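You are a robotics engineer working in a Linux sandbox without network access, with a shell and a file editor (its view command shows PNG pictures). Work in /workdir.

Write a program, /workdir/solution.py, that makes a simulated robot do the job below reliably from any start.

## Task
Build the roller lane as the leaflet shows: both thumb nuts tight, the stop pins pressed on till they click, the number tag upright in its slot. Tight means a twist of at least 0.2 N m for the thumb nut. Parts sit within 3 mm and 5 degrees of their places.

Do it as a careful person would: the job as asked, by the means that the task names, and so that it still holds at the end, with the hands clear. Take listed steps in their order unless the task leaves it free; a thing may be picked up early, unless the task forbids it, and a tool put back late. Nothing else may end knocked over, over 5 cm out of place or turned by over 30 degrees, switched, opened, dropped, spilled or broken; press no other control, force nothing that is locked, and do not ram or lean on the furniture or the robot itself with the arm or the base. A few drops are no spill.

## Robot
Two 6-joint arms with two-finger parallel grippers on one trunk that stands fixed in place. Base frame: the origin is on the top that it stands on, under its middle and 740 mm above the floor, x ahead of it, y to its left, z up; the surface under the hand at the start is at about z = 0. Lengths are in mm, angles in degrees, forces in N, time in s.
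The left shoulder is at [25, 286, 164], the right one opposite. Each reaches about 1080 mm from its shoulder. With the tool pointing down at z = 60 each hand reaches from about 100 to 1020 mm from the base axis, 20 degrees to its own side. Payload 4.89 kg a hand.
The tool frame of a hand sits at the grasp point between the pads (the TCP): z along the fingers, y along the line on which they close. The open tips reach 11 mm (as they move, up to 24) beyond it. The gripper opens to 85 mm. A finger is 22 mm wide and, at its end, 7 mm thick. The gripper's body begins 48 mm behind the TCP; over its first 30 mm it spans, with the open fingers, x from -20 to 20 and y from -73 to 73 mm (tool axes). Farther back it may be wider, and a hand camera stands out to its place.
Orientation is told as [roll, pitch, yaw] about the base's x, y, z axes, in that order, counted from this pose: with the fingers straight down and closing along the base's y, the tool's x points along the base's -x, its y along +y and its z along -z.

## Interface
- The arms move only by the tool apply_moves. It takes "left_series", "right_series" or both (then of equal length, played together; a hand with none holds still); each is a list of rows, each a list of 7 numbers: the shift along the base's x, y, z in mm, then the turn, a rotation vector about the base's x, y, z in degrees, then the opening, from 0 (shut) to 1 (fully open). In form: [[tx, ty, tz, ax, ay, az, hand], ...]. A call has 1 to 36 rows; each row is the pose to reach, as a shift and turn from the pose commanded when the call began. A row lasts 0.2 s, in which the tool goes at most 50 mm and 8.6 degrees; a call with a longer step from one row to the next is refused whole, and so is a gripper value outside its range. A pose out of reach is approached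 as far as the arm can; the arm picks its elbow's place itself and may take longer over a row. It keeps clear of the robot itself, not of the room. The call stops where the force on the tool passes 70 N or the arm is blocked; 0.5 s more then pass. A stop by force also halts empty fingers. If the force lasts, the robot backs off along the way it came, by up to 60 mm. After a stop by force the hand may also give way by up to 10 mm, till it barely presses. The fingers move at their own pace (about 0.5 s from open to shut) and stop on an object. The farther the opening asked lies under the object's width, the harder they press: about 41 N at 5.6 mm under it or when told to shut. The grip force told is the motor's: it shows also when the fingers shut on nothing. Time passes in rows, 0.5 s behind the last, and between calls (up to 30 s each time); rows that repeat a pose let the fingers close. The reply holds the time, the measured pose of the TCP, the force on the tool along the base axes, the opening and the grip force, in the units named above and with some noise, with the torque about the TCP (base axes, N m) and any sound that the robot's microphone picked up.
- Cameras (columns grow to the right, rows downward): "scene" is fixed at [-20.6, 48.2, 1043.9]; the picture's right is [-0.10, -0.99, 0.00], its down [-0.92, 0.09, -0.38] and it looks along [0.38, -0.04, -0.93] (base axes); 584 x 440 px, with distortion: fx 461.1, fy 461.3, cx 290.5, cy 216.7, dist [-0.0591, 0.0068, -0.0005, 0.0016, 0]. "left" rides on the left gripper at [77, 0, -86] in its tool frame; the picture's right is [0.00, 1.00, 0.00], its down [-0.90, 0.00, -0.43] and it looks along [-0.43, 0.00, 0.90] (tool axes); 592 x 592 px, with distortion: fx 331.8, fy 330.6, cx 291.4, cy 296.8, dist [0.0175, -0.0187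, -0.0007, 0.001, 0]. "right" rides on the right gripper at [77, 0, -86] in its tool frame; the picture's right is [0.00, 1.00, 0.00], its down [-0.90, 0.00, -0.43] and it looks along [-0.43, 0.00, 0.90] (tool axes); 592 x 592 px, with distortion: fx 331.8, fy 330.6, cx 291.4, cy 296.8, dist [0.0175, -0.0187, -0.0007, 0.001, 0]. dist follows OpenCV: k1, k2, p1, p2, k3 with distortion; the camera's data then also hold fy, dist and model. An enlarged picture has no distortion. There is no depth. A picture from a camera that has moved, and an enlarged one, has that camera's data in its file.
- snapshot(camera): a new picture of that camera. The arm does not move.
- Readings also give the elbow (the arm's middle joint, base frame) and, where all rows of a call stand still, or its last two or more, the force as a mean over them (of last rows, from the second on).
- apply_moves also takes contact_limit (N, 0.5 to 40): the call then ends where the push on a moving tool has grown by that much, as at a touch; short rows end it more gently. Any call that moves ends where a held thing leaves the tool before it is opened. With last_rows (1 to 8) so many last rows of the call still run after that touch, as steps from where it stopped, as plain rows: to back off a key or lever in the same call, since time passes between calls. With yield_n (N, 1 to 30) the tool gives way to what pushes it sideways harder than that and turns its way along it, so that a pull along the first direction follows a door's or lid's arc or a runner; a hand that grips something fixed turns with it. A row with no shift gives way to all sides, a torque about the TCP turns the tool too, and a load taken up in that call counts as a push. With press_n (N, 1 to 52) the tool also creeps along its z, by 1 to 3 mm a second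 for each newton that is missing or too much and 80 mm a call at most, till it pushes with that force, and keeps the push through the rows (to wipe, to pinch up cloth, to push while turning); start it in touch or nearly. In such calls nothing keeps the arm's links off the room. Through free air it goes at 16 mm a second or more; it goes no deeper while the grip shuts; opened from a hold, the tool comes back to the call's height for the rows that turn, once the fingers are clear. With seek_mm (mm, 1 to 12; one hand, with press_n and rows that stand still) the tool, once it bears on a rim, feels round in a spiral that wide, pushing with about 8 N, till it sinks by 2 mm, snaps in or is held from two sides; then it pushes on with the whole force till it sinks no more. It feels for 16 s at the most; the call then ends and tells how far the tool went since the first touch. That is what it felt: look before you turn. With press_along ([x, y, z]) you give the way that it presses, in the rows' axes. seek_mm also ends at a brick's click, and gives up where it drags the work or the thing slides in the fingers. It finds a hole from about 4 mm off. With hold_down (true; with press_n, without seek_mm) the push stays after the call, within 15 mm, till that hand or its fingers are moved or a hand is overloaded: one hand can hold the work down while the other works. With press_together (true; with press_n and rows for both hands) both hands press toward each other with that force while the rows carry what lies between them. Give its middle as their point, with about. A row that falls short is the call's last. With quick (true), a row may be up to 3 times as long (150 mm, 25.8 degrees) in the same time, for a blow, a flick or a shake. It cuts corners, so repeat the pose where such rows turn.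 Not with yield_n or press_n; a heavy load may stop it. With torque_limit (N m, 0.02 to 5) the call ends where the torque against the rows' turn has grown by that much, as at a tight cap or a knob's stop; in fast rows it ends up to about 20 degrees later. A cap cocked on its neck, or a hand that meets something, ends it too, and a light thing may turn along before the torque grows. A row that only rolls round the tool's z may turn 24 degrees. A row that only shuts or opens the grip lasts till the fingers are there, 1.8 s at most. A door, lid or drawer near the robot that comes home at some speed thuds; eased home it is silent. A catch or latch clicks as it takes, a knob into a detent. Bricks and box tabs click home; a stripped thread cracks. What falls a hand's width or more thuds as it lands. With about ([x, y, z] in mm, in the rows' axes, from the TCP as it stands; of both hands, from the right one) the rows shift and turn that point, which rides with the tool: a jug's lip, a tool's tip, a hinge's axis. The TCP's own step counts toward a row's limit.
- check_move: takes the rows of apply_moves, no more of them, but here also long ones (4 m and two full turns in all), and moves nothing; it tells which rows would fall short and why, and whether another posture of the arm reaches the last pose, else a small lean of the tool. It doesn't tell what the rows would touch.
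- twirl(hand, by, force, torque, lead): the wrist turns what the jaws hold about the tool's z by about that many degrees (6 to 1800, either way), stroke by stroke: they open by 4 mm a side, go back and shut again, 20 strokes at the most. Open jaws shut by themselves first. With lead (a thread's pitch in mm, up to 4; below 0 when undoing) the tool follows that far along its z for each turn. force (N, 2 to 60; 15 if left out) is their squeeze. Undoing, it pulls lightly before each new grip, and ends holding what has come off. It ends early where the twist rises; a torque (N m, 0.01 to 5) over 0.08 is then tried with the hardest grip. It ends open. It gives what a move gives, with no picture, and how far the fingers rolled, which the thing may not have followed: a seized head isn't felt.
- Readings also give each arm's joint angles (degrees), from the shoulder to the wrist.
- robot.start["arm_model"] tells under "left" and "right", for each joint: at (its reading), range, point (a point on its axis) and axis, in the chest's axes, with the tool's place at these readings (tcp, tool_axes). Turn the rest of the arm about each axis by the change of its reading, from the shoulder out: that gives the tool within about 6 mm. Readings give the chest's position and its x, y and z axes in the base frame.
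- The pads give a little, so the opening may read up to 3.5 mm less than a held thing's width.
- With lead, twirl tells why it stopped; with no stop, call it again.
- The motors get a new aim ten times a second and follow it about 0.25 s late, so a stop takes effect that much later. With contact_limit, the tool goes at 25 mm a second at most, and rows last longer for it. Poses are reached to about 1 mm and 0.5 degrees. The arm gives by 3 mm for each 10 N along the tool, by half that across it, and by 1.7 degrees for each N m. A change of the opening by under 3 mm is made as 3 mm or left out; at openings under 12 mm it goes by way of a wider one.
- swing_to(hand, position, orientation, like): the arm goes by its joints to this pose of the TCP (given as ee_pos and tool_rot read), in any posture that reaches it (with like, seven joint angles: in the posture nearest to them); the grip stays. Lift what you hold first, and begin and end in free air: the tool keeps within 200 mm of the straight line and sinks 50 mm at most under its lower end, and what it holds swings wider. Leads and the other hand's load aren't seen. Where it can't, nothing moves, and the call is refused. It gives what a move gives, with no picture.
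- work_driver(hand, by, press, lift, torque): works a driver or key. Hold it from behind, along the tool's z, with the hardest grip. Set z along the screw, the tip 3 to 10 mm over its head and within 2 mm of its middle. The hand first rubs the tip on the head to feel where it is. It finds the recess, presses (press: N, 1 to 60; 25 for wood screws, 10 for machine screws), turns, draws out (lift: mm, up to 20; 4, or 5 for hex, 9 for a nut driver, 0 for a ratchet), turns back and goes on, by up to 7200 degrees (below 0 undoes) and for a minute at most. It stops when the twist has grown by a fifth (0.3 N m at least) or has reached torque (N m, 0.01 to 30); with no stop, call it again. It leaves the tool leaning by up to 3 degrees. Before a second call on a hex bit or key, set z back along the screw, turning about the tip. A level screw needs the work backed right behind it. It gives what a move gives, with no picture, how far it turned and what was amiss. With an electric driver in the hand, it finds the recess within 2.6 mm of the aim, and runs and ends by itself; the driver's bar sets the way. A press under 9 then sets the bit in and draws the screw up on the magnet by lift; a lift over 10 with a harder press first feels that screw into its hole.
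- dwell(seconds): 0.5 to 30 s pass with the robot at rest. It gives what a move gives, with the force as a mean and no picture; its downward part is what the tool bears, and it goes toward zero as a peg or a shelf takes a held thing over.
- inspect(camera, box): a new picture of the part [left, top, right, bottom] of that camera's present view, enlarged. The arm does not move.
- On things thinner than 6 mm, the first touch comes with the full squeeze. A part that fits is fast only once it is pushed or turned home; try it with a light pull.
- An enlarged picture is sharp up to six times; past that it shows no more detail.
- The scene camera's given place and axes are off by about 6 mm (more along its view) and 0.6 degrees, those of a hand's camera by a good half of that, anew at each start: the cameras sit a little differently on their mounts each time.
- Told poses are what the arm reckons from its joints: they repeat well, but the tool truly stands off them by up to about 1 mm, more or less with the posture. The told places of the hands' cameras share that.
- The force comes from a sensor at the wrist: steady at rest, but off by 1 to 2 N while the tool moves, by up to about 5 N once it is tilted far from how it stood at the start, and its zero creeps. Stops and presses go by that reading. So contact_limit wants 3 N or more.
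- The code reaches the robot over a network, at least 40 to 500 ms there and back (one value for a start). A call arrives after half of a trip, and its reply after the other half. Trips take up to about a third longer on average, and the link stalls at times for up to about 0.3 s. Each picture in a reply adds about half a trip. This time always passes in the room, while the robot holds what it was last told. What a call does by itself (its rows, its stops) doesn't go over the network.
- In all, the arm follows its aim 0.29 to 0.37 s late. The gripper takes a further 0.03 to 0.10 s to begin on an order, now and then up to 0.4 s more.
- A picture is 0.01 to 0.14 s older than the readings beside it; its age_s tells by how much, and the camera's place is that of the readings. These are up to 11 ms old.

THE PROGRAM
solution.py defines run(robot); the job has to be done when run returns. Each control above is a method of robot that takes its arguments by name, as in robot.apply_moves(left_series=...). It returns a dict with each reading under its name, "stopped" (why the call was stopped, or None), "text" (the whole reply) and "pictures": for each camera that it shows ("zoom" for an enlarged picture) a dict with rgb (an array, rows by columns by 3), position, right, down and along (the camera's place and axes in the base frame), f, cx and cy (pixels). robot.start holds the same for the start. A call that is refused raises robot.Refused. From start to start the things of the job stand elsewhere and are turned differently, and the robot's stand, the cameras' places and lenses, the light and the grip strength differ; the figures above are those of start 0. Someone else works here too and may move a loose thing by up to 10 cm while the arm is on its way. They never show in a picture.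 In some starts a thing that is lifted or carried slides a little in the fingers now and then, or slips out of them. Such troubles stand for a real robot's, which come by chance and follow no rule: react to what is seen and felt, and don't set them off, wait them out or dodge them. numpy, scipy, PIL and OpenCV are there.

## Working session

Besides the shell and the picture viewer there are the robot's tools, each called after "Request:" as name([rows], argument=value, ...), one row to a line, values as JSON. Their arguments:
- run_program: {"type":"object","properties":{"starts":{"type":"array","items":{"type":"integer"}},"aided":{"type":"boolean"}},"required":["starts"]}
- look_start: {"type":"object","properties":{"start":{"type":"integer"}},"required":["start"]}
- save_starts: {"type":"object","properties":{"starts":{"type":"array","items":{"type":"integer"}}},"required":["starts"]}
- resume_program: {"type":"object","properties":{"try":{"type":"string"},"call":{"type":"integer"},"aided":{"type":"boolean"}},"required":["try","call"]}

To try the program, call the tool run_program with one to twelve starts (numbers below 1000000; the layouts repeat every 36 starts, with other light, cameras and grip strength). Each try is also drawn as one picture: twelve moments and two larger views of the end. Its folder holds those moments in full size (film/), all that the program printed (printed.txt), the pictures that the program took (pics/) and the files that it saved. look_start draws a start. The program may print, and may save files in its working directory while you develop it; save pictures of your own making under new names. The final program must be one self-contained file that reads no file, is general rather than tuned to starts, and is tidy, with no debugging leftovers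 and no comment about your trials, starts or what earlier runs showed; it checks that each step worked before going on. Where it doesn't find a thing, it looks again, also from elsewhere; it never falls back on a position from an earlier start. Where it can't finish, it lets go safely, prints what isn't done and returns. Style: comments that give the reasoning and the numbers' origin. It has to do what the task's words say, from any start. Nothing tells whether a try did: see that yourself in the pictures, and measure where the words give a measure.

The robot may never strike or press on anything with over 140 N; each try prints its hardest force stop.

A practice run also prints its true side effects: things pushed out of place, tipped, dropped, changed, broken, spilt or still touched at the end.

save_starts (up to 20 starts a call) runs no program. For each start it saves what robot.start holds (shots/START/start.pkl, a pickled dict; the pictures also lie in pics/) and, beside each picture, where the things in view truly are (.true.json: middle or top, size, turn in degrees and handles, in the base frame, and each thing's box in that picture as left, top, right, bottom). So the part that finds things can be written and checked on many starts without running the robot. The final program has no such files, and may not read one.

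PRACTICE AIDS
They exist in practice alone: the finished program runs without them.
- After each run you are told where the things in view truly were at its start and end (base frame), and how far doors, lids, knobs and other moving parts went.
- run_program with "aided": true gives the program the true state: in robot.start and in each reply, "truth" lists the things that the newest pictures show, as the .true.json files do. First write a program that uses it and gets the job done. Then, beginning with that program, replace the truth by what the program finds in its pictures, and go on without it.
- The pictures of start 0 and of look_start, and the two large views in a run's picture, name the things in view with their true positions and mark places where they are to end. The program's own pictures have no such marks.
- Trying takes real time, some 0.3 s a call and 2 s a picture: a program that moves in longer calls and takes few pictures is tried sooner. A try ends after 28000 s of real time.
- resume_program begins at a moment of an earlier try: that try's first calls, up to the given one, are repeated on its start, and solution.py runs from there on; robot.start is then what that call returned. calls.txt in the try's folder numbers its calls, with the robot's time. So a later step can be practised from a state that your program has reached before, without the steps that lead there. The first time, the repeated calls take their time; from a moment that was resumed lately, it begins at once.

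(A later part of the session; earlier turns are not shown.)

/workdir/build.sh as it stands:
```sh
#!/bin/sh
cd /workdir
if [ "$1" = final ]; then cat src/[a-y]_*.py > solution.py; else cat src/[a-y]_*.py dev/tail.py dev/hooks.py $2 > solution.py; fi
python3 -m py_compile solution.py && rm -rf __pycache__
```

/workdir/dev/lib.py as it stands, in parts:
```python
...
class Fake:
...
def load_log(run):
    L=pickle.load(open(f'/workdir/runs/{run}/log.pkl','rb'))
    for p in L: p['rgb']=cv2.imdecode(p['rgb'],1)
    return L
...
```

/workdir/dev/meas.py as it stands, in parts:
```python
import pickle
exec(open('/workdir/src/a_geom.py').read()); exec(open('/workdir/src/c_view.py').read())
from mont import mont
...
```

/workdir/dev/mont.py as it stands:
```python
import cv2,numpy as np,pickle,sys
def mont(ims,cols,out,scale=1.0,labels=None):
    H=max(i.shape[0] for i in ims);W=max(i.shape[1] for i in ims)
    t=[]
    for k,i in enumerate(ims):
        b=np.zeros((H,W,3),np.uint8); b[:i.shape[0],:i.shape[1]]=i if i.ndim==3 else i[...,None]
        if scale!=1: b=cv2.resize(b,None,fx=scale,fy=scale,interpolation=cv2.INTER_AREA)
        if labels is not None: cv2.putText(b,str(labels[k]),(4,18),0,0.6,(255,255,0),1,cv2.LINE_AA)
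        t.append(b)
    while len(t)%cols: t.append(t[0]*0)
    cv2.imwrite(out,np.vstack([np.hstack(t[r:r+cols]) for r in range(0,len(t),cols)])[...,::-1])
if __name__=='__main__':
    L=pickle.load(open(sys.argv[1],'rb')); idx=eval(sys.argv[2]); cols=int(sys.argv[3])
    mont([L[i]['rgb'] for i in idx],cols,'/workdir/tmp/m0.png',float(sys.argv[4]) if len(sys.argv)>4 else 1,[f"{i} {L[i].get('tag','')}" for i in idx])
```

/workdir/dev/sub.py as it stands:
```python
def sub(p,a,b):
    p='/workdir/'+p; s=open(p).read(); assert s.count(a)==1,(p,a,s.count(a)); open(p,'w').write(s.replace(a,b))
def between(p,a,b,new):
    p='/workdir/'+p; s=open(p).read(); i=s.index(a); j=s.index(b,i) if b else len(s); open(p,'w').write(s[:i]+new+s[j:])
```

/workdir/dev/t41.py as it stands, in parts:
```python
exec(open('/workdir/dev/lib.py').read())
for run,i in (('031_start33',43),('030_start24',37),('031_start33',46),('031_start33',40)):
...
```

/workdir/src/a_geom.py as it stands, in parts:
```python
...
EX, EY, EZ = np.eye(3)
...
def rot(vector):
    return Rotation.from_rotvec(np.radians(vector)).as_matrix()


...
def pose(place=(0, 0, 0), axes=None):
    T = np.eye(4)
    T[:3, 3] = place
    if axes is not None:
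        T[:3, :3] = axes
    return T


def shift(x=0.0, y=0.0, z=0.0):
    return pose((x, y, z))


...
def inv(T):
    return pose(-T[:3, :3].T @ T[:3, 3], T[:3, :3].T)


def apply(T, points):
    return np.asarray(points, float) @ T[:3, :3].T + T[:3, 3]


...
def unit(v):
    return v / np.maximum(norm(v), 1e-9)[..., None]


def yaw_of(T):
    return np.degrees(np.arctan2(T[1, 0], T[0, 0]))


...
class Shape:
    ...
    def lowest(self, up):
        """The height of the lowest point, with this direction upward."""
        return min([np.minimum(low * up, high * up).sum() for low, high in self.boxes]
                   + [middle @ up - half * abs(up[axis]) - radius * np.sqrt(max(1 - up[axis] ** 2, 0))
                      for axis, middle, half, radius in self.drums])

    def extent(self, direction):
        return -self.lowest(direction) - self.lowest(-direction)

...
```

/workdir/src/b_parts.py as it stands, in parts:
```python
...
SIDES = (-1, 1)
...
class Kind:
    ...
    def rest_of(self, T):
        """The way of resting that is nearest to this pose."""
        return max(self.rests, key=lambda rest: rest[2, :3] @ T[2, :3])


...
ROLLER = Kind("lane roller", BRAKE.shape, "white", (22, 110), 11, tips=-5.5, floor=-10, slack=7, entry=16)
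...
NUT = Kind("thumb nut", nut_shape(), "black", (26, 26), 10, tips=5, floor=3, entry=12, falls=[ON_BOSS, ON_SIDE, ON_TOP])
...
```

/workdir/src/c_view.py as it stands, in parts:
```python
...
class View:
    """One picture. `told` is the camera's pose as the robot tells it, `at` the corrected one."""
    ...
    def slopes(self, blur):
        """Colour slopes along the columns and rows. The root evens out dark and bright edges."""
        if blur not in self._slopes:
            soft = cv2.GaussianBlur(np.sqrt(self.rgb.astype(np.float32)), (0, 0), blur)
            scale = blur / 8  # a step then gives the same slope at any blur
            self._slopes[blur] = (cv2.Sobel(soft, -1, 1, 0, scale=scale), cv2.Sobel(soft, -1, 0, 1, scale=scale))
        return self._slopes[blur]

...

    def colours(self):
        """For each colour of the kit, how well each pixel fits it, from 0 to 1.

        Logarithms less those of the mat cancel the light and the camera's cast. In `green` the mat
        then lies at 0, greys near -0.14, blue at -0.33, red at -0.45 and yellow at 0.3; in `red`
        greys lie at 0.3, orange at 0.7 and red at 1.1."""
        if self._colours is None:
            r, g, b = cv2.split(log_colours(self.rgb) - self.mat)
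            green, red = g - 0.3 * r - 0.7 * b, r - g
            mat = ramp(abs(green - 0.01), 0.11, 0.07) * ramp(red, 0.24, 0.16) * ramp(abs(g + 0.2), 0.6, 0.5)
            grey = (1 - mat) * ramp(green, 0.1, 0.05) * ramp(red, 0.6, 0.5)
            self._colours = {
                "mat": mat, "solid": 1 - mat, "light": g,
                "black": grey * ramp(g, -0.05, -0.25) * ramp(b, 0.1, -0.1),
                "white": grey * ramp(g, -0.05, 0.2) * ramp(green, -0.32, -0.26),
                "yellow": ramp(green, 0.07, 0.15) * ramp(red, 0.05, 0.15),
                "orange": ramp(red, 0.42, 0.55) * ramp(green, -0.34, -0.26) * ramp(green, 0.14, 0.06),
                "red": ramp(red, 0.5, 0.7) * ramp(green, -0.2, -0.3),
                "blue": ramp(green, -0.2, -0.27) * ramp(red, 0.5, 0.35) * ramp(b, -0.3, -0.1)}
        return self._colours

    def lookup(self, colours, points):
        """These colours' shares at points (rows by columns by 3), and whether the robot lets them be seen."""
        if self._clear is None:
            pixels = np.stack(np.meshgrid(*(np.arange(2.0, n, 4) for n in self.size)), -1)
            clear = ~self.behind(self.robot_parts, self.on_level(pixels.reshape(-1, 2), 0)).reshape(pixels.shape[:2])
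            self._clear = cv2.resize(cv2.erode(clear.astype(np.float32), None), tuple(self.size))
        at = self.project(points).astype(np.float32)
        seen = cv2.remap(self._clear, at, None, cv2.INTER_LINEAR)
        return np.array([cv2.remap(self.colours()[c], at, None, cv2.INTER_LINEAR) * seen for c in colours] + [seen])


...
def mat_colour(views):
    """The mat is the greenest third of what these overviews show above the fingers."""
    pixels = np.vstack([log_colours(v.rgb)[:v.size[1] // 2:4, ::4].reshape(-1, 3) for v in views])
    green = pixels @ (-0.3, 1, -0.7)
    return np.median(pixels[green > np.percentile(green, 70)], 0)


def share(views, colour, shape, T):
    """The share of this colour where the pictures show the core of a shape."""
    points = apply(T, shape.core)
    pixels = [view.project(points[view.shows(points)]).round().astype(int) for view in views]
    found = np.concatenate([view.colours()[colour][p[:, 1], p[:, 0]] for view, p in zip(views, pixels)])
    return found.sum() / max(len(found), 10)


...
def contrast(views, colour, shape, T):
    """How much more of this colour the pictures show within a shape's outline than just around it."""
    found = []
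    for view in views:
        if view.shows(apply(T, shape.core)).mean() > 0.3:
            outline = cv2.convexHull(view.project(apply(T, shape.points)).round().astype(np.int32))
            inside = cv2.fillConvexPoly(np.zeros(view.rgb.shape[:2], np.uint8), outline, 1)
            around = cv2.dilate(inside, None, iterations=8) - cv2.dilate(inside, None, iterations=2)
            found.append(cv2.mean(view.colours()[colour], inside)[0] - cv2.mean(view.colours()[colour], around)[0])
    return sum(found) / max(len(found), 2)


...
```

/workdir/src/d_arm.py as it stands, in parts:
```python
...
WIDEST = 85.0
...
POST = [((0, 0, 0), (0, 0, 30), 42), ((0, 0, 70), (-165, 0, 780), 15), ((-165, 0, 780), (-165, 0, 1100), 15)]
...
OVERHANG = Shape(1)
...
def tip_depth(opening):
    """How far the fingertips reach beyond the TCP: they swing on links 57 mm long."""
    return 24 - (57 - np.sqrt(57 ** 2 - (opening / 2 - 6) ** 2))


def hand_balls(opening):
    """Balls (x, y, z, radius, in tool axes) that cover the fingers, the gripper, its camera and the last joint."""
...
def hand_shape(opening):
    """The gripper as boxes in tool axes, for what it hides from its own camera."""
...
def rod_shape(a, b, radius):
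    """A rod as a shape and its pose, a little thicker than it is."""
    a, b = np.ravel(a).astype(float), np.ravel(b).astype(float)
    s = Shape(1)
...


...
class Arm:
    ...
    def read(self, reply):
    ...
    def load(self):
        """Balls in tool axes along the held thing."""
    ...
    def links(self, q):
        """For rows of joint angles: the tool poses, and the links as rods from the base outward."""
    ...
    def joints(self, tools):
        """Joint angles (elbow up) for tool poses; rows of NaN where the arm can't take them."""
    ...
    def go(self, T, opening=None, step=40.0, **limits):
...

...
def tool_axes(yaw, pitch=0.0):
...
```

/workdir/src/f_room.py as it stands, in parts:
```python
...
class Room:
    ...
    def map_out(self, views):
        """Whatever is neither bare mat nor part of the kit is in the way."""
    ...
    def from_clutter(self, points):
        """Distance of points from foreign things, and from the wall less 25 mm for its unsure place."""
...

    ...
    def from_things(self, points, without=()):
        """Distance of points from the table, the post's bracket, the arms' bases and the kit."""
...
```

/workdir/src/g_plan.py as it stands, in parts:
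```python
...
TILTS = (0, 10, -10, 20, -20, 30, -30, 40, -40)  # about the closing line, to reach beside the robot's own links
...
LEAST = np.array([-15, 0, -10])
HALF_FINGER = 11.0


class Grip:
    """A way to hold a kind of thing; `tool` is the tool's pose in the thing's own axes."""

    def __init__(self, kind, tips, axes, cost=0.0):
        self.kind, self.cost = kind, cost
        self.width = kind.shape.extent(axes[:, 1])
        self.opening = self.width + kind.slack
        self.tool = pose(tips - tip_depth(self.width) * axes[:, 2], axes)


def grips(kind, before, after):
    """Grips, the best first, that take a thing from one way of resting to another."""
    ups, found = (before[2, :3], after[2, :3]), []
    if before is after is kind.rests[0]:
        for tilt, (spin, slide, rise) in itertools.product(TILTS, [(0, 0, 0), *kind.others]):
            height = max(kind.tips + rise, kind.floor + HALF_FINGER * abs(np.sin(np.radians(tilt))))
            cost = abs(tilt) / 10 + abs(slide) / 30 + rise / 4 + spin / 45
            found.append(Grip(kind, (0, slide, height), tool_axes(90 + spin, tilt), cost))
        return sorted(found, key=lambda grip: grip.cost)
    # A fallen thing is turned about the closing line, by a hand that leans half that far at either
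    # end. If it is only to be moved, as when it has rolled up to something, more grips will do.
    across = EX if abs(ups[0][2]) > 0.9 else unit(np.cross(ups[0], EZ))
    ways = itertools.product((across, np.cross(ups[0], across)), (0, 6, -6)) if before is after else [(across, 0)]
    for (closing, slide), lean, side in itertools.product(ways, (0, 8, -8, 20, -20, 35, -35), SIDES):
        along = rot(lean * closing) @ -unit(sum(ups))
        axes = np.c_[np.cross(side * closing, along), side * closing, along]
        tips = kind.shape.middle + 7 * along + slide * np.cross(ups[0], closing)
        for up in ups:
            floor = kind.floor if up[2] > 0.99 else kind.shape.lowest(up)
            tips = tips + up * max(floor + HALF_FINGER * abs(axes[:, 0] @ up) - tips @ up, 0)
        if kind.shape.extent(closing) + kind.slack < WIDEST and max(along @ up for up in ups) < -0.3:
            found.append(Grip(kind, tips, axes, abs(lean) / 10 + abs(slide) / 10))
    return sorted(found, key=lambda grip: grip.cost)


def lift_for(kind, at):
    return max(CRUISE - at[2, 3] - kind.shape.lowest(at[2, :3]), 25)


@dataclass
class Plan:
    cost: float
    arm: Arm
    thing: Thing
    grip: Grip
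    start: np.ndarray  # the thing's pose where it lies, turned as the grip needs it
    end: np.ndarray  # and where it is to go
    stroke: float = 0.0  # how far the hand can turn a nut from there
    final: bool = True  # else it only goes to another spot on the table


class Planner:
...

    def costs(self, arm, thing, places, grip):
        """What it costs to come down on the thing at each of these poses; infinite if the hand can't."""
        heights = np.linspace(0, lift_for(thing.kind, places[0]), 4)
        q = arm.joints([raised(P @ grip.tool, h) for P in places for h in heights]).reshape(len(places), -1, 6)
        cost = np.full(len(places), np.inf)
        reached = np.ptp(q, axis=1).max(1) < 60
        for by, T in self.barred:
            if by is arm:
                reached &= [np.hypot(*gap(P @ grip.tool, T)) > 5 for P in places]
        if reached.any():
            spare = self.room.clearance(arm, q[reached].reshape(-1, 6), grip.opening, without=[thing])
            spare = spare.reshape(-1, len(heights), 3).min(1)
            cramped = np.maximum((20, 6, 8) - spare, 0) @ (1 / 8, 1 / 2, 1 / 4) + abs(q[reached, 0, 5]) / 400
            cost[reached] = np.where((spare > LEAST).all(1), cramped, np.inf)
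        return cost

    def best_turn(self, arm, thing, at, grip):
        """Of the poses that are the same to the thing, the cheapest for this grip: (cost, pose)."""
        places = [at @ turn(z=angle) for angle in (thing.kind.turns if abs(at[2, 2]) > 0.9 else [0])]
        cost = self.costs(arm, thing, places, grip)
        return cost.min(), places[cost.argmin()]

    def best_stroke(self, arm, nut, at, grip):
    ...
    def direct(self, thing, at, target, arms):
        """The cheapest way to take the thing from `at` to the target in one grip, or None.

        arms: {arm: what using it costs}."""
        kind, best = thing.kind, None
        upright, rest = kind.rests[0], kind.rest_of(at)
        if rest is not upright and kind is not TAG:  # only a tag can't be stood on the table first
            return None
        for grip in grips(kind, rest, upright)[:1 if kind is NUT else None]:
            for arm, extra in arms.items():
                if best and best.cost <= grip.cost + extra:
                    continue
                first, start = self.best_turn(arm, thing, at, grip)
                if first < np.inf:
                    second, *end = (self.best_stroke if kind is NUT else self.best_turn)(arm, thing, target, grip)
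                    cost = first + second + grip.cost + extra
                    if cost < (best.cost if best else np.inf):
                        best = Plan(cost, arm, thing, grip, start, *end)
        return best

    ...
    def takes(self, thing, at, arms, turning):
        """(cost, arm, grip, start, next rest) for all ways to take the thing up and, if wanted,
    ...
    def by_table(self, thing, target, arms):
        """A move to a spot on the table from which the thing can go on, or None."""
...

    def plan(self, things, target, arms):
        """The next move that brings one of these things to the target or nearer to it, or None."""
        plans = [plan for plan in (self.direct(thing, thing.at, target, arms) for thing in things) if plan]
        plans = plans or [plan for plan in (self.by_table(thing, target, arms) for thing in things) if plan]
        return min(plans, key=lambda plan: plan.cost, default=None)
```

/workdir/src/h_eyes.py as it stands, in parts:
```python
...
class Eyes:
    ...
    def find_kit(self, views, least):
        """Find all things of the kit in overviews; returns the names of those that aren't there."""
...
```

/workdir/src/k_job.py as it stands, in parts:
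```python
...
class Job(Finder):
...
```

```bash
cd /workdir && cat >> dev/lib.py <<'EOF'
def pic_views(run,J):
    """overviews from a run's pics folder"""
    V=[]
    for f in sorted(glob.glob(f'/workdir/runs/{run}/pics/*.json')):
        if '/000_' in f: continue
        p=json.load(open(f)); p['rgb']=cv2.imread(f[:-4]+'png')[...,::-1]; p['position']=np.array(p['position'])
        a=J.arms['right' in os.path.basename(f)]; o=J.arms[a is J.arms[0]]
        tool=View(p).told@inv(a.camera); q=a.joints(tool)[0]
        bl=[(hand_shape(0),tool)]+[(OVERHANG,pose(x.base)) for x in J.arms]+[rod_shape(*r) for r in POST+a.links(q)[1]+o.links(o.parked)[1]]
        v=View(p,robot_parts=bl,things=J.things); v.hand=a.name; V.append(v)
    for a in J.arms:
        a.mat=mat_colour([v for v in V[:7] if v.hand==a.name])
        for v in V:
            if v.hand==a.name: v.mat=a.mat
    return V
EOF
cat > dev/t42.py <<'EOF'
exec(open('/workdir/dev/lib.py').read())
import resource
def mem(): return resource.getrusage(resource.RUSAGE_SELF).ru_maxrss//1024
run=sys.argv[1]; s=int(run.split('start')[1]); J=Job(Fake(s%36)); V=pic_views(run,J); print(len(V),mem())
_ft=find_trough
def find_trough(*a):
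    r=_ft(*a); print('   ',a[1].name,round(r[0],2),r[1][:2,3].round() if r[1] is not None else None,mem(),flush=True); return r
_p=patches
def patches(*a):
    r=_p(*a); print('      ',a[1].name,[(round(float(q),2),T[:2,3].round().tolist()) for q,T in r],mem(),flush=True); return r
for n,least in ((7,.45),(14,.2)):
    t0=time.process_time(); print(n,J.find_kit(V[:n],least),'%.0fs'%(time.process_time()-t0),mem(),flush=True)
t0=time.process_time(); J.room.map_out(V); print('map %.0fs'%(time.process_time()-t0),mem())
EOF
(timeout 500 python3 dev/t42.py 033_start110 > tmp/o1.txt 2>&1 &  timeout 500 python3 dev/t42.py 033_start111 > tmp/o2.txt 2>&1; wait); cat tmp/o1.txt tmp/o2.txt | cut -c1-200
```

```text
14 124
       frame [(0.74, [295.0, -287.0]), (0.61, [295.0, 397.0]), (0.52, [271.0, -671.0])] 226
    frame 0.75 [ 302. -320.] 360
       roller tray [(0.84, [276.0, -654.0]), (0.68, [294.0, 420.0]), (0.52, [594.0, 378.0])] 360
    roller tray 0.63 [ 277. -654.] 360
7 ['roller tray'] 8s 360
       frame [(0.72, [295.0, -293.0]), (0.6, [295.0, 391.0]), (0.58, [265.0, -677.0])] 428
    frame 0.76 [ 295. -320.] 581
       roller tray [(0.88, [264.0, -678.0]), (0.66, [294.0, 414.0]), (0.51, [594.0, 366.0])] 581
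    roller tray 0.76 [ 262. -687.] 581
       tag holder [(0.71, [177.0, -70.0])] 581
       tag reader [(0.79, [405.0, -70.0])] 581
       guide rail [(0.64, [464.0, -257.0]), (0.59, [408.0, -409.0])] 597
       stop bar [(0.68, [581.0, 92.0])] 597
       thumb nut [(0.74, [222.0, 50.0]), (0.65, [315.0, -4.0])] 597
       stop pin [(0.61, [419.0, 4.0]), (0.48, [141.0, -286.0])] 597
14 [] 26s 597
map 0s 597
14 124
       frame [(0.73, [289.0, 103.0]), (0.7, [361.0, -275.0]), (0.48, [565.0, 7.0])] 225
    frame 0.79 [292.  72.] 375
       roller tray [(0.9, [360.0, -252.0]), (0.47, [564.0, -42.0]), (0.46, [570.0, 204.0])] 375
    roller tray 0.81 [ 362. -255.] 375
       tag holder [(0.71, [141.0, 301.0])] 375
       tag reader [(0.79, [354.0, 415.0])] 375
       guide rail [(0.48, [438.0, 37.0]), (0.41, [404.0, 101.0])] 387
       stop bar [(0.68, [443.0, 286.0])] 387
       thumb nut [(0.65, [501.0, 343.0]), (0.56, [420.0, 406.0])] 387
       stop pin [(0.45, [265.0, 372.0]), (0.44, [229.0, 354.0])] 387
7 ['guide rail', 'stop pin'] 23s 387
       frame [(0.69, [283.0, 103.0]), (0.65, [361.0, -269.0]), (0.48, [565.0, 1.0])] 431
    frame 0.78 [290.  80.] 575
       roller tray [(0.88, [360.0, -252.0]), (0.47, [564.0, -42.0]), (0.45, [570.0, 222.0])] 575
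    roller tray 0.84 [ 361. -251.] 575
       tag holder [(0.7, [141.0, 300.0])] 575
       tag reader [(0.72, [354.0, 420.0])] 575
       guide rail [(0.49, [436.0, 41.0]), (0.46, [404.0, 103.0])] 586
       stop bar [(0.69, [445.0, 286.0])] 586
       thumb nut [(0.65, [501.0, 342.0]), (0.53, [420.0, 411.0])] 586
       stop pin [(0.51, [267.0, 370.0]), (0.5, [227.0, 354.0])] 586
14 [] 30s 586
map 0s 586
```

Request:
run_program(starts=[110])

```text
start 110: the program ran to its end; ended at 40 s after 19 calls; force stops 0; side effects: none; picture: runs/034_start110/film.png
truly, at the start (base frame, mm): lane frame middle [296.0, -295.0, 33.0], turned -88.0 degrees; tag reader middle [407.0, -69.0, 8.0], turned 145.0 degrees; lane roller middle [294.0, -593.0, 24.0], turned -109.0 degrees; brake roller middle [240.0, -753.0, 24.0], turned -109.0 degrees; lane roller middle [280.0, -633.0, 24.0], turned -109.0 degrees; lane roller middle [267.0, -673.0, 24.0], turned -109.0 degrees; lane roller middle [254.0, -713.0, 24.0], turned -109.0 degrees; lane roller middle [227.0, -793.0, 24.0], turned -109.0 degrees; guide rail middle [409.0, -408.0, 7.0], turned -91.0 degrees; guide rail middle [465.0, -257.0, 7.0], turned 90.0 degrees; stop bar middle [580.0, 95.0, 6.0], turned -99.0 degrees; number tag middle [176.0, -71.0, 24.0], turned -19.0 degrees; thumb nut middle [222.0, 50.0, 9.0], turned -111.0 degrees; stop pin middle [420.0, 4.0, 11.0], turned 70.0 degrees; thumb nut middle [315.0, -3.0, 9.0], turned 107.0 degrees; stop pin middle [142.0, -283.0, 11.0], turned -161.0 degrees
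truly, at the end (base frame, mm): lane frame middle [296.0, -295.0, 33.0], turned -88.0 degrees; tag reader middle [407.0, -69.0, 8.0], turned 145.0 degrees; lane roller middle [294.0, -593.0, 24.0], turned -109.0 degrees; brake roller middle [240.0, -753.0, 24.0], turned -109.0 degrees; lane roller middle [280.0, -633.0, 24.0], turned -109.0 degrees; lane roller middle [267.0, -673.0, 24.0], turned -109.0 degrees; lane roller middle [254.0, -713.0, 24.0], turned -109.0 degrees; lane roller middle [227.0, -793.0, 24.0], turned -109.0 degrees; guide rail middle [409.0, -408.0, 7.0], turned -91.0 degrees; guide rail middle [465.0, -257.0, 7.0], turned 90.0 degrees; stop bar middle [580.0, 95.0, 6.0], turned -99.0 degrees; number tag middle [176.0, -71.0, 24.0], turned -19.0 degrees; thumb nut middle [222.0, 50.0, 9.0], turned -111.0 degrees; stop pin middle [420.0, 4.0, 11.0], turned 70.0 degrees; thumb nut middle [315.0, -3.0, 9.0], turned 107.0 degrees; stop pin middle [142.0, -283.0, 11.0], turned -161.0 degrees
7 frame cpu 2 wall 26 peak rss 219200 kB peak vm 524508 kB
7 roller tray cpu 7 wall 30 peak rss 356824 kB peak vm 736472 kB
7 tag holder cpu 9 wall 32 peak rss 356824 kB peak vm 736472 kB
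7 tag reader cpu 9 wall 33 peak rss 356824 kB peak vm 736472 kB
7 guide rail cpu 15 wall 38 peak rss 381780 kB peak vm 761280 kB
7 stop bar cpu 17 wall 40 peak rss 381780 kB peak vm 761280 kB
7 thumb nut cpu 17 wall 40 peak rss 381780 kB peak vm 761280 kB
7 stop pin cpu 17 wall 41 peak rss 381780 kB peak vm 761280 kB
Stopped: survey only
Not done: tag reader not fitted; brake roller not fitted; lane roller not fitted; lane roller not fitted; lane roller not fitted; lane roller not fitted; lane roller not fitted; guide rail not fitted; guide rail not fitted; thumb nut not fitted; thumb nut not fitted; stop bar not fitted; stop pin not fitted; stop pin not fitted; number tag not fitted
```

```bash
cd /workdir && cat >> dev/x6.py <<'EOF'
_fk=Eyes.find_kit
Eyes.find_kit=lambda self,views,least: _fk(self,views,least) or (['forced'] if len(views)<8 else [])
EOF
./build.sh x dev/x6.py
```

```text
(no output)
```

Request:
run_program(starts=[111])

```text
start 111: the program ran to its end; ended at 101 s after 39 calls; force stops 0; side effects: none; picture: runs/035_start111/film.png
truly, at the start (base frame, mm): lane frame middle [292.0, 105.0, 33.0], turned -85.0 degrees; tag reader middle [358.0, 418.0, 8.0], turned -176.0 degrees; lane roller middle [374.0, -146.0, 24.0], turned -96.0 degrees; brake roller middle [355.0, -313.0, 24.0], turned -96.0 degrees; lane roller middle [369.0, -188.0, 24.0], turned -96.0 degrees; lane roller middle [364.0, -229.0, 24.0], turned -96.0 degrees; lane roller middle [360.0, -271.0, 24.0], turned -96.0 degrees; lane roller middle [350.0, -355.0, 24.0], turned -96.0 degrees; guide rail middle [406.0, 101.0, 7.0], turned -90.0 degrees; guide rail middle [436.0, 41.0, 7.0], turned -90.0 degrees; stop bar middle [447.0, 284.0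, 6.0], turned 177.0 degrees; thumb nut middle [422.0, 409.0, 9.0], turned -157.0 degrees; stop pin middle [233.0, 353.0, 11.0], turned 180.0 degrees; thumb nut middle [505.0, 339.0, 9.0], turned -164.0 degrees; stop pin middle [273.0, 368.0, 11.0], turned 61.0 degrees; leaflet middle [601.0, 78.0, 133.0], turned -92.0 degrees
truly, at the end (base frame, mm): lane frame middle [292.0, 105.0, 33.0], turned -85.0 degrees; tag reader middle [358.0, 418.0, 8.0], turned -176.0 degrees; lane roller middle [374.0, -146.0, 24.0], turned -96.0 degrees; brake roller middle [355.0, -313.0, 24.0], turned -96.0 degrees; lane roller middle [369.0, -188.0, 24.0], turned -96.0 degrees; lane roller middle [364.0, -229.0, 24.0], turned -96.0 degrees; lane roller middle [360.0, -271.0, 24.0], turned -96.0 degrees; lane roller middle [350.0, -355.0, 24.0], turned -96.0 degrees; guide rail middle [406.0, 101.0, 7.0], turned -90.0 degrees; guide rail middle [436.0, 41.0, 7.0], turned -90.0 degrees; stop bar middle [447.0, 284.0, 6.0], turned 177.0 degrees; number tag middle [147.0, 300.0, 24.0], turned -4.0 degrees; thumb nut middle [422.0, 409.0, 9.0], turned -157.0 degrees; stop pin middle [233.0, 353.0, 11.0], turned 180.0 degrees; thumb nut middle [505.0, 339.0, 9.0], turned -164.0 degrees; stop pin middle [273.0, 368.0, 11.0], turned 61.0 degrees
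7 frame cpu 2 wall 31 peak rss 219420 kB peak vm 524400 kB
7 roller tray cpu 9 wall 38 peak rss 371004 kB peak vm 750432 kB
7 tag holder cpu 12 wall 40 peak rss 371004 kB peak vm 750432 kB
7 tag reader cpu 12 wall 41 peak rss 371004 kB peak vm 750432 kB
7 guide rail cpu 18 wall 47 peak rss 388688 kB peak vm 768064 kB
7 stop bar cpu 19 wall 48 peak rss 388688 kB peak vm 768064 kB
7 thumb nut cpu 19 wall 48 peak rss 388688 kB peak vm 768064 kB
7 stop pin cpu 20 wall 48 peak rss 388688 kB peak vm 768064 kB
14 frame cpu 22 wall 83 peak rss 439484 kB peak vm 818288 kB
14 roller tray cpu 31 wall 92 peak rss 585064 kB peak vm 964176 kB
14 tag holder cpu 35 wall 96 peak rss 585064 kB peak vm 964176 kB
14 tag reader cpu 36 wall 96 peak rss 585064 kB peak vm 964176 kB
14 guide rail cpu 43 wall 103 peak rss 598912 kB peak vm 977964 kB
14 stop bar cpu 45 wall 105 peak rss 598912 kB peak vm 977964 kB
14 thumb nut cpu 45 wall 106 peak rss 598912 kB peak vm 977964 kB
14 stop pin cpu 46 wall 106 peak rss 598912 kB peak vm 977964 kB
Stopped: survey only
Not done: tag reader not fitted; brake roller not fitted; lane roller not fitted; lane roller not fitted; lane roller not fitted; lane roller not fitted; lane roller not fitted; guide rail not fitted; guide rail not fitted; thumb nut not fitted; thumb nut not fitted; stop bar not fitted; stop pin not fitted; stop pin not fitted; number tag not fitted
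```

```bash
cd /workdir && sed -i "s/r=_p0(\*a); _mem('%d %s'%(len(a\[0\]),a\[1\].name)); return r/r=_p0(*a); a[1] in (ROLLER_TRAY,PIN) and _mem('%d %s'%(len(a[0]),a[1].name)); return r/" dev/x6.py && ./build.sh x dev/x6.py && (nohup sh -c 'for i in $(seq 1 300); do echo $(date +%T) $(free -m | sed -n 2p); sleep 2; done' > tmp/mem.txt 2>&1 &) ; sleep 1; cat tmp/mem.txt
```

```text
14:09:03 Mem: 3984 340 3360 13 511 3644
```

Request:
run_program(starts=[110,111])

```text
start 110: the program ran to its end; ended at 93 s after 38 calls; force stops 0; side effects: none; picture: runs/036_start110/film.png
truly, at the start (base frame, mm): lane frame middle [296.0, -295.0, 33.0], turned -88.0 degrees; tag reader middle [407.0, -69.0, 8.0], turned 145.0 degrees; lane roller middle [294.0, -593.0, 24.0], turned -109.0 degrees; brake roller middle [240.0, -753.0, 24.0], turned -109.0 degrees; lane roller middle [280.0, -633.0, 24.0], turned -109.0 degrees; lane roller middle [267.0, -673.0, 24.0], turned -109.0 degrees; lane roller middle [254.0, -713.0, 24.0], turned -109.0 degrees; lane roller middle [227.0, -793.0, 24.0], turned -109.0 degrees; guide rail middle [409.0, -408.0, 7.0], turned -91.0 degrees; guide rail middle [465.0, -257.0, 7.0], turned 90.0 degrees; stop bar middle [580.0, 95.0, 6.0], turned -99.0 degrees; number tag middle [176.0, -71.0, 24.0], turned -19.0 degrees; thumb nut middle [222.0, 50.0, 9.0], turned -111.0 degrees; stop pin middle [420.0, 4.0, 11.0], turned 70.0 degrees; thumb nut middle [315.0, -3.0, 9.0], turned 107.0 degrees; stop pin middle [142.0, -283.0, 11.0], turned -161.0 degrees
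truly, at the end (base frame, mm): lane frame middle [296.0, -295.0, 33.0], turned -88.0 degrees; tag reader middle [407.0, -69.0, 8.0], turned 145.0 degrees; lane roller middle [294.0, -593.0, 24.0], turned -109.0 degrees; brake roller middle [240.0, -753.0, 24.0], turned -109.0 degrees; lane roller middle [280.0, -633.0, 24.0], turned -109.0 degrees; lane roller middle [267.0, -673.0, 24.0], turned -109.0 degrees; lane roller middle [254.0, -713.0, 24.0], turned -109.0 degrees; lane roller middle [227.0, -793.0, 24.0], turned -109.0 degrees; guide rail middle [409.0, -408.0, 7.0], turned -91.0 degrees; guide rail middle [465.0, -257.0, 7.0], turned 90.0 degrees; stop bar middle [580.0, 95.0, 6.0], turned -99.0 degrees; number tag middle [176.0, -71.0, 24.0], turned -19.0 degrees; thumb nut middle [222.0, 50.0, 9.0], turned -111.0 degrees; stop pin middle [420.0, 4.0, 11.0], turned 70.0 degrees; thumb nut middle [315.0, -3.0, 9.0], turned 107.0 degrees
7 roller tray cpu 6 wall 32 peak rss 365196 kB peak vm 744536 kB
14 roller tray cpu 19 wall 76 peak rss 569240 kB peak vm 948212 kB
14 stop pin cpu 31 wall 88 peak rss 590236 kB peak vm 969164 kB
Stopped: survey only
Not done: tag reader not fitted; brake roller not fitted; lane roller not fitted; lane roller not fitted; lane roller not fitted; lane roller not fitted; lane roller not fitted; guide rail not fitted; guide rail not fitted; thumb nut not fitted; thumb nut not fitted; stop bar not fitted; stop pin not fitted; stop pin not fitted; number tag not fitted

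start 111: the program ran to its end; ended at 101 s after 39 calls; force stops 0; side effects: none; picture: runs/036_start111/film.png
truly, at the start (base frame, mm): lane frame middle [292.0, 105.0, 33.0], turned -85.0 degrees; tag reader middle [358.0, 418.0, 8.0], turned -176.0 degrees; lane roller middle [374.0, -146.0, 24.0], turned -96.0 degrees; brake roller middle [355.0, -313.0, 24.0], turned -96.0 degrees; lane roller middle [369.0, -188.0, 24.0], turned -96.0 degrees; lane roller middle [364.0, -229.0, 24.0], turned -96.0 degrees; lane roller middle [360.0, -271.0, 24.0], turned -96.0 degrees; lane roller middle [350.0, -355.0, 24.0], turned -96.0 degrees; guide rail middle [406.0, 101.0, 7.0], turned -90.0 degrees; guide rail middle [436.0, 41.0, 7.0], turned -90.0 degrees; stop bar middle [447.0, 284.0, 6.0], turned 177.0 degrees; thumb nut middle [422.0, 409.0, 9.0], turned -157.0 degrees; stop pin middle [233.0, 353.0, 11.0], turned 180.0 degrees; thumb nut middle [505.0, 339.0, 9.0], turned -164.0 degrees; stop pin middle [273.0, 368.0, 11.0], turned 61.0 degrees; leaflet middle [601.0, 78.0, 133.0], turned -92.0 degrees
truly, at the end (base frame, mm): lane frame middle [292.0, 105.0, 33.0], turned -85.0 degrees; tag reader middle [358.0, 418.0, 8.0], turned -176.0 degrees; lane roller middle [374.0, -146.0, 24.0], turned -96.0 degrees; brake roller middle [355.0, -313.0, 24.0], turned -96.0 degrees; lane roller middle [369.0, -188.0, 24.0], turned -96.0 degrees; lane roller middle [364.0, -229.0, 24.0], turned -96.0 degrees; lane roller middle [360.0, -271.0, 24.0], turned -96.0 degrees; lane roller middle [350.0, -355.0, 24.0], turned -96.0 degrees; guide rail middle [406.0, 101.0, 7.0], turned -90.0 degrees; guide rail middle [436.0, 41.0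, 7.0], turned -90.0 degrees; stop bar middle [447.0, 284.0, 6.0], turned 177.0 degrees; number tag middle [147.0, 300.0, 24.0], turned -4.0 degrees; thumb nut middle [422.0, 409.0, 9.0], turned -157.0 degrees; stop pin middle [233.0, 353.0, 11.0], turned 180.0 degrees; thumb nut middle [505.0, 339.0, 9.0], turned -164.0 degrees; stop pin middle [273.0, 368.0, 11.0], turned 61.0 degrees
7 roller tray cpu 8 wall 35 peak rss 372948 kB peak vm 752436 kB
7 stop pin cpu 20 wall 46 peak rss 388860 kB peak vm 768156 kB
14 roller tray cpu 38 wall 99 peak rss 582232 kB peak vm 961156 kB
14 stop pin cpu 49 wall 110 peak rss 601436 kB peak vm 980404 kB
Stopped: survey only
Not done: tag reader not fitted; brake roller not fitted; lane roller not fitted; lane roller not fitted; lane roller not fitted; lane roller not fitted; lane roller not fitted; guide rail not fitted; guide rail not fitted; thumb nut not fitted; thumb nut not fitted; stop bar not fitted; stop pin not fitted; stop pin not fitted; number tag not fitted
```

```bash
cd /workdir && awk 'NR%5==1 {printf "%s:%s ", $1,$4}' tmp/mem.txt; echo; awk '{if($4>m)m=$4} END{print "max used",m}' tmp/mem.txt; pkill -f 'seq 1 300' ; true
```

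```text
14:09:03:340 14:09:13:325 14:09:23:461 14:09:33:465 14:09:43:477 14:09:53:927 14:10:03:951 14:10:13:905 14:10:23:916 14:10:33:1112 14:10:43:1167 14:10:54:887 14:11:04:873 14:11:14:383 14:11:24:371 
max used 1328
```

```bash
cd /workdir && cat > tmp/v.py <<'EOF'
exec(open('/workdir/dev/lib.py').read())
a=load_log('033_start109'); b=load_log('033_start113')
print([(n,T[:2,3].round(1),round(yaw_of(T),1)) for n,T,_ in a[-1]['things'] if n in('frame','guide rail')])
mont([a[44]['rgb'],b[33]['rgb'],b[34]['rgb']],3,'/workdir/tmp/m0.png',0.7,['109 rails','113 exam','113 exam'])
EOF
python3 tmp/v.py
```

```text
[('frame', array([311.9, -48.1]), np.float64(-89.5)), ('guide rail', array([247.4, -49. ]), np.float64(0.6)), ('guide rail', array([405.8,  44.1]), np.float64(0.0))]
```

View /workdir/tmp/m0.png

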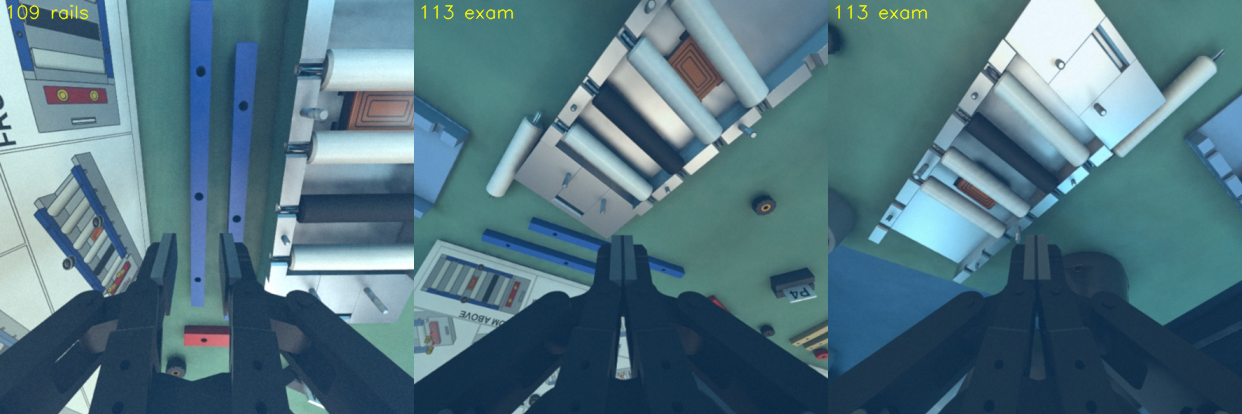

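```bash
cd /workdir && cat > tmp/e1.py <<'EOF'
exec(open('/workdir/dev/sub.py').read())
# ---- memory
sub('src/c_view.py','''        if blur not in self._slopes:
''','''        if blur not in self._slopes:
            self._slopes.clear()  # they are large, and quick to make again
''')
sub('src/c_view.py','''    def colours(self):
        """For each colour of the kit, how well each pixel fits it, from 0 to 1.
''','''    def colour(self, name):
        """How well each pixel fits this colour of the kit, from 0 to 1.
''')
sub('src/c_view.py','''            self._colours = {
''','''            colours = {
''')
sub('src/c_view.py','''        return self._colours
''','''            self._colours = {key: image.astype(np.float16) for key, image in colours.items()}
        return self._colours[name].astype(np.float32)
''')
s=open('/workdir/src/c_view.py').read().replace('self.colours()[c]','self.colour(c)')
s=s.replace('''            found.append(cv2.mean(view.colours()[colour], inside)[0] - cv2.mean(view.colours()[colour], around)[0])
''','''            image = view.colour(colour)
            found.append(cv2.mean(image, inside)[0] - cv2.mean(image, around)[0])
''').replace('view.colours()[colour]','view.colour(colour)')
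open('/workdir/src/c_view.py','w').write(s)
# ---- grips
sub('src/g_plan.py','''HALF_FINGER = 11.0
''','''HALF_FINGER = 11.0
CLOSE = 2.0  # mm; a finger can come down this close beside a measured thing
''')
between('src/g_plan.py','class Grip:','def lift_for','''class Grip:
    """A way to hold a kind of thing, or to touch it with shut fingers; `tool` is the tool's pose
    in the thing's own axes."""

    def __init__(self, kind, tips, axes, cost=0.0, shut=False):
        self.kind, self.cost = kind, cost
        self.width = 0 if shut else kind.shape.extent(axes[:, 1])
        self.opening = 0 if shut else self.width + kind.slack
        self.tool = pose(tips - tip_depth(self.width) * axes[:, 2], axes)


def upright_grips(kind):
    """Grips, the best first, by which an upright thing can be fitted."""
    found = []
    for tilt, (spin, slide, rise) in itertools.product(TILTS, [(0, 0, 0), *kind.others]):
        height = max(kind.tips + rise, kind.floor + HALF_FINGER * abs(np.sin(np.radians(tilt))))
        cost = abs(tilt) / 10 + abs(slide) / 30 + rise / 4 + spin / 45
        found.append(Grip(kind, (0, slide, height), tool_axes(90 + spin, tilt), cost))
    return sorted(found, key=lambda grip: grip.cost)


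def other_grips(kind, before, after):
    """Grips, the best first, that take a thing from one way of resting to another.

    A fallen thing is turned about the closing line, by a hand that leans half that far at either
    end. If it is only to be moved, as when it has rolled up to something, either end will do too."""
    ups, found = (before[2, :3], after[2, :3]), []
    across = EX if abs(ups[0][2]) > 0.9 else unit(np.cross(ups[0], EZ))
    ways = [(across, 0)]
    if before is after:
        ways = itertools.product((across, np.cross(ups[0], across)), (0, 0.18, -0.18, 0.35, -0.35))
    for (closing, off_middle), lean, side in itertools.product(ways, (0, 8, -8, 20, -20, 35, -35), SIDES):
        along, lengthwise = rot(lean * closing) @ -unit(sum(ups)), np.cross(ups[0], closing)
        axes = np.c_[np.cross(side * closing, along), side * closing, along]
        tips = kind.shape.middle + 7 * along + off_middle * kind.shape.extent(lengthwise) * lengthwise
        for up in ups:
            floor = kind.floor if up[2] > 0.99 else kind.shape.lowest(up)
            tips = tips + up * max(floor + HALF_FINGER * abs(axes[:, 0] @ up) - tips @ up, 0)
        if kind.shape.extent(closing) + kind.slack < WIDEST and max(along @ up for up in ups) < -0.3:
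            found.append(Grip(kind, tips, axes, abs(lean) / 10 + 4 * abs(off_middle)))
    return sorted(found, key=lambda grip: grip.cost)


''')
sub('src/g_plan.py','''    stroke: float = 0.0  # how far the hand can turn a nut from there
    final: bool = True  # else it only goes to another spot on the table
''','''    stroke: float = 0.0  # how far the hand can turn a nut from there, in degrees
    final: bool = True  # else it only goes to another spot on the table
''')
sub('src/g_plan.py','''    def costs(self, arm, thing, places, grip):
        """What it costs to come down on the thing at each of these poses; infinite if the hand can't."""
''','''    def costs(self, arm, thing, places, grip, taking=False):
        """What it costs to come down on the thing at each of these poses; infinite if the hand can't.
        To take a thing, the fingers needn't open as far as to let it go."""
        opening = min(grip.opening, grip.width + 2 * CLOSE) if taking else grip.opening
        wanted = (20, 6 + (grip.opening - opening) / 2, 8)
''')
sub('src/g_plan.py','q[reached].reshape(-1, 6), grip.opening, without','q[reached].reshape(-1, 6), opening, without')
sub('src/g_plan.py','np.maximum((20, 6, 8) - spare, 0)','np.maximum(wanted - spare, 0)')
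sub('src/g_plan.py','def best_turn(self, arm, thing, at, grip):','def best_turn(self, arm, thing, at, grip, taking=False):')
sub('src/g_plan.py','''        cost = self.costs(arm, thing, places, grip)
        return cost.min(), places[cost.argmin()]
''','''        cost = self.costs(arm, thing, places, grip, taking)
        return cost.min(), places[cost.argmin()]

    def leeway(self, thing, grip):
        """How the fingers best come down on a measured thing: (mm to spare, tool pose, opening).
        Where there is little room, one of them or both keep close to it."""
        slack, found = grip.opening - grip.width, []
        close = min(CLOSE, slack / 2)
        for left, right in ((slack / 2, slack / 2), (close, slack - close), (slack - close, close), (close, close)):
            T, opening = thing.at @ grip.tool @ shift(y=(right - left) / 2), grip.width + left + right
            balls = hand_balls(opening)
            points = apply(T, balls[:, :3])
            apart = np.minimum(self.room.from_things(points, [thing]), self.room.from_clutter(points) - LEAST[2])
            found.append((min((apart - balls[:, 3]).min(), CLOSE) - 0.5 * bool(found), T, opening))
        return max(found, key=lambda way: way[0])
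''')
sub('src/g_plan.py','''        for grip in grips(kind, rest, upright)[:1 if kind is NUT else None]:
''','''        grips = upright_grips(kind) if rest is upright else other_grips(kind, rest, upright)
        for grip in grips[:1 if kind is NUT else None]:
''')
sub('src/g_plan.py','first, start = self.best_turn(arm, thing, at, grip)','first, start = self.best_turn(arm, thing, at, grip, taking=True)')
sub('src/g_plan.py','''        found = []
        for grip, (arm, extra) in itertools.product(grips(kind, before, after), arms.items()):
            cost, start = self.best_turn(arm, thing, at, grip)
''','''        grips = other_grips(kind, before, after) + (upright_grips(kind) if before is kind.rests[0] else [])
        found = []
        for grip, (arm, extra) in itertools.product(grips, arms.items()):
            cost, start = self.best_turn(arm, thing, at, grip, taking=True)
''')
between('src/g_plan.py','    def plan(self, things, target, arms):',None,'''    def drag(self, thing, arms):
        """For a long thing that lies too near to something for any grip: a move in which the shut
        fingertips press on its top and draw it aside, or None. `end` tells how far they go."""
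        kind, shape, plans = thing.kind, thing.shape, []
        if not thing.examined or shape.extent(EY) < WIDEST or self.takes(thing, thing.at, arms, False):
            return None
        up = kind.rest_of(thing.at)[2, :3]
        top = shape.middle + up * (shape.extent(up) / 2 - 1)
        for side, lead, (arm, extra) in itertools.product(SIDES, (8, 5, 2, -1, -3.5), arms.items()):
            out = side * np.cross(EY, up)
            # A roller goes half as far as the fingertips, and so falls back along them. They begin as
            # far behind its top as there is room, and end before it gets to their edge.
            way = thing.at[:3, :3] @ out * (2 * (lead + HALF_FINGER - 2) if shape is ROLLER.shape else 25)
            room = self.room.from_things(apply(thing.at, shape.core + 20 * out), [thing]).min()
            grip = Grip(kind, top - lead * out, np.c_[out, np.cross(out, up), -up], shut=True)
            cost, start = self.best_turn(arm, thing, thing.at, grip)
            if cost < np.inf:
                plans.append(Plan(cost + extra - room - lead, arm, thing, grip, start, pose(way) @ start, final=False))
        return min(plans, key=lambda plan: plan.cost, default=None)

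    def plan(self, things, target, arms):
        """The next move that brings one of these things to the target or nearer to it, or None."""
        for way in (lambda t: self.direct(t, t.at, target, arms), lambda t: self.by_table(t, target, arms),
                    lambda t: self.drag(t, arms)):
            plans = [plan for plan in map(way, things) if plan]
            if plans:
                return min(plans, key=lambda plan: plan.cost)
        return None
''')
EOF
python3 tmp/e1.py; grep -n "colours()" src/*.py dev/*.py | cut -c1-80
```

```text
dev/lib.py:29:    c=v.colours(); v.lookup(('mat',),np.zeros((1,1,3)))
```

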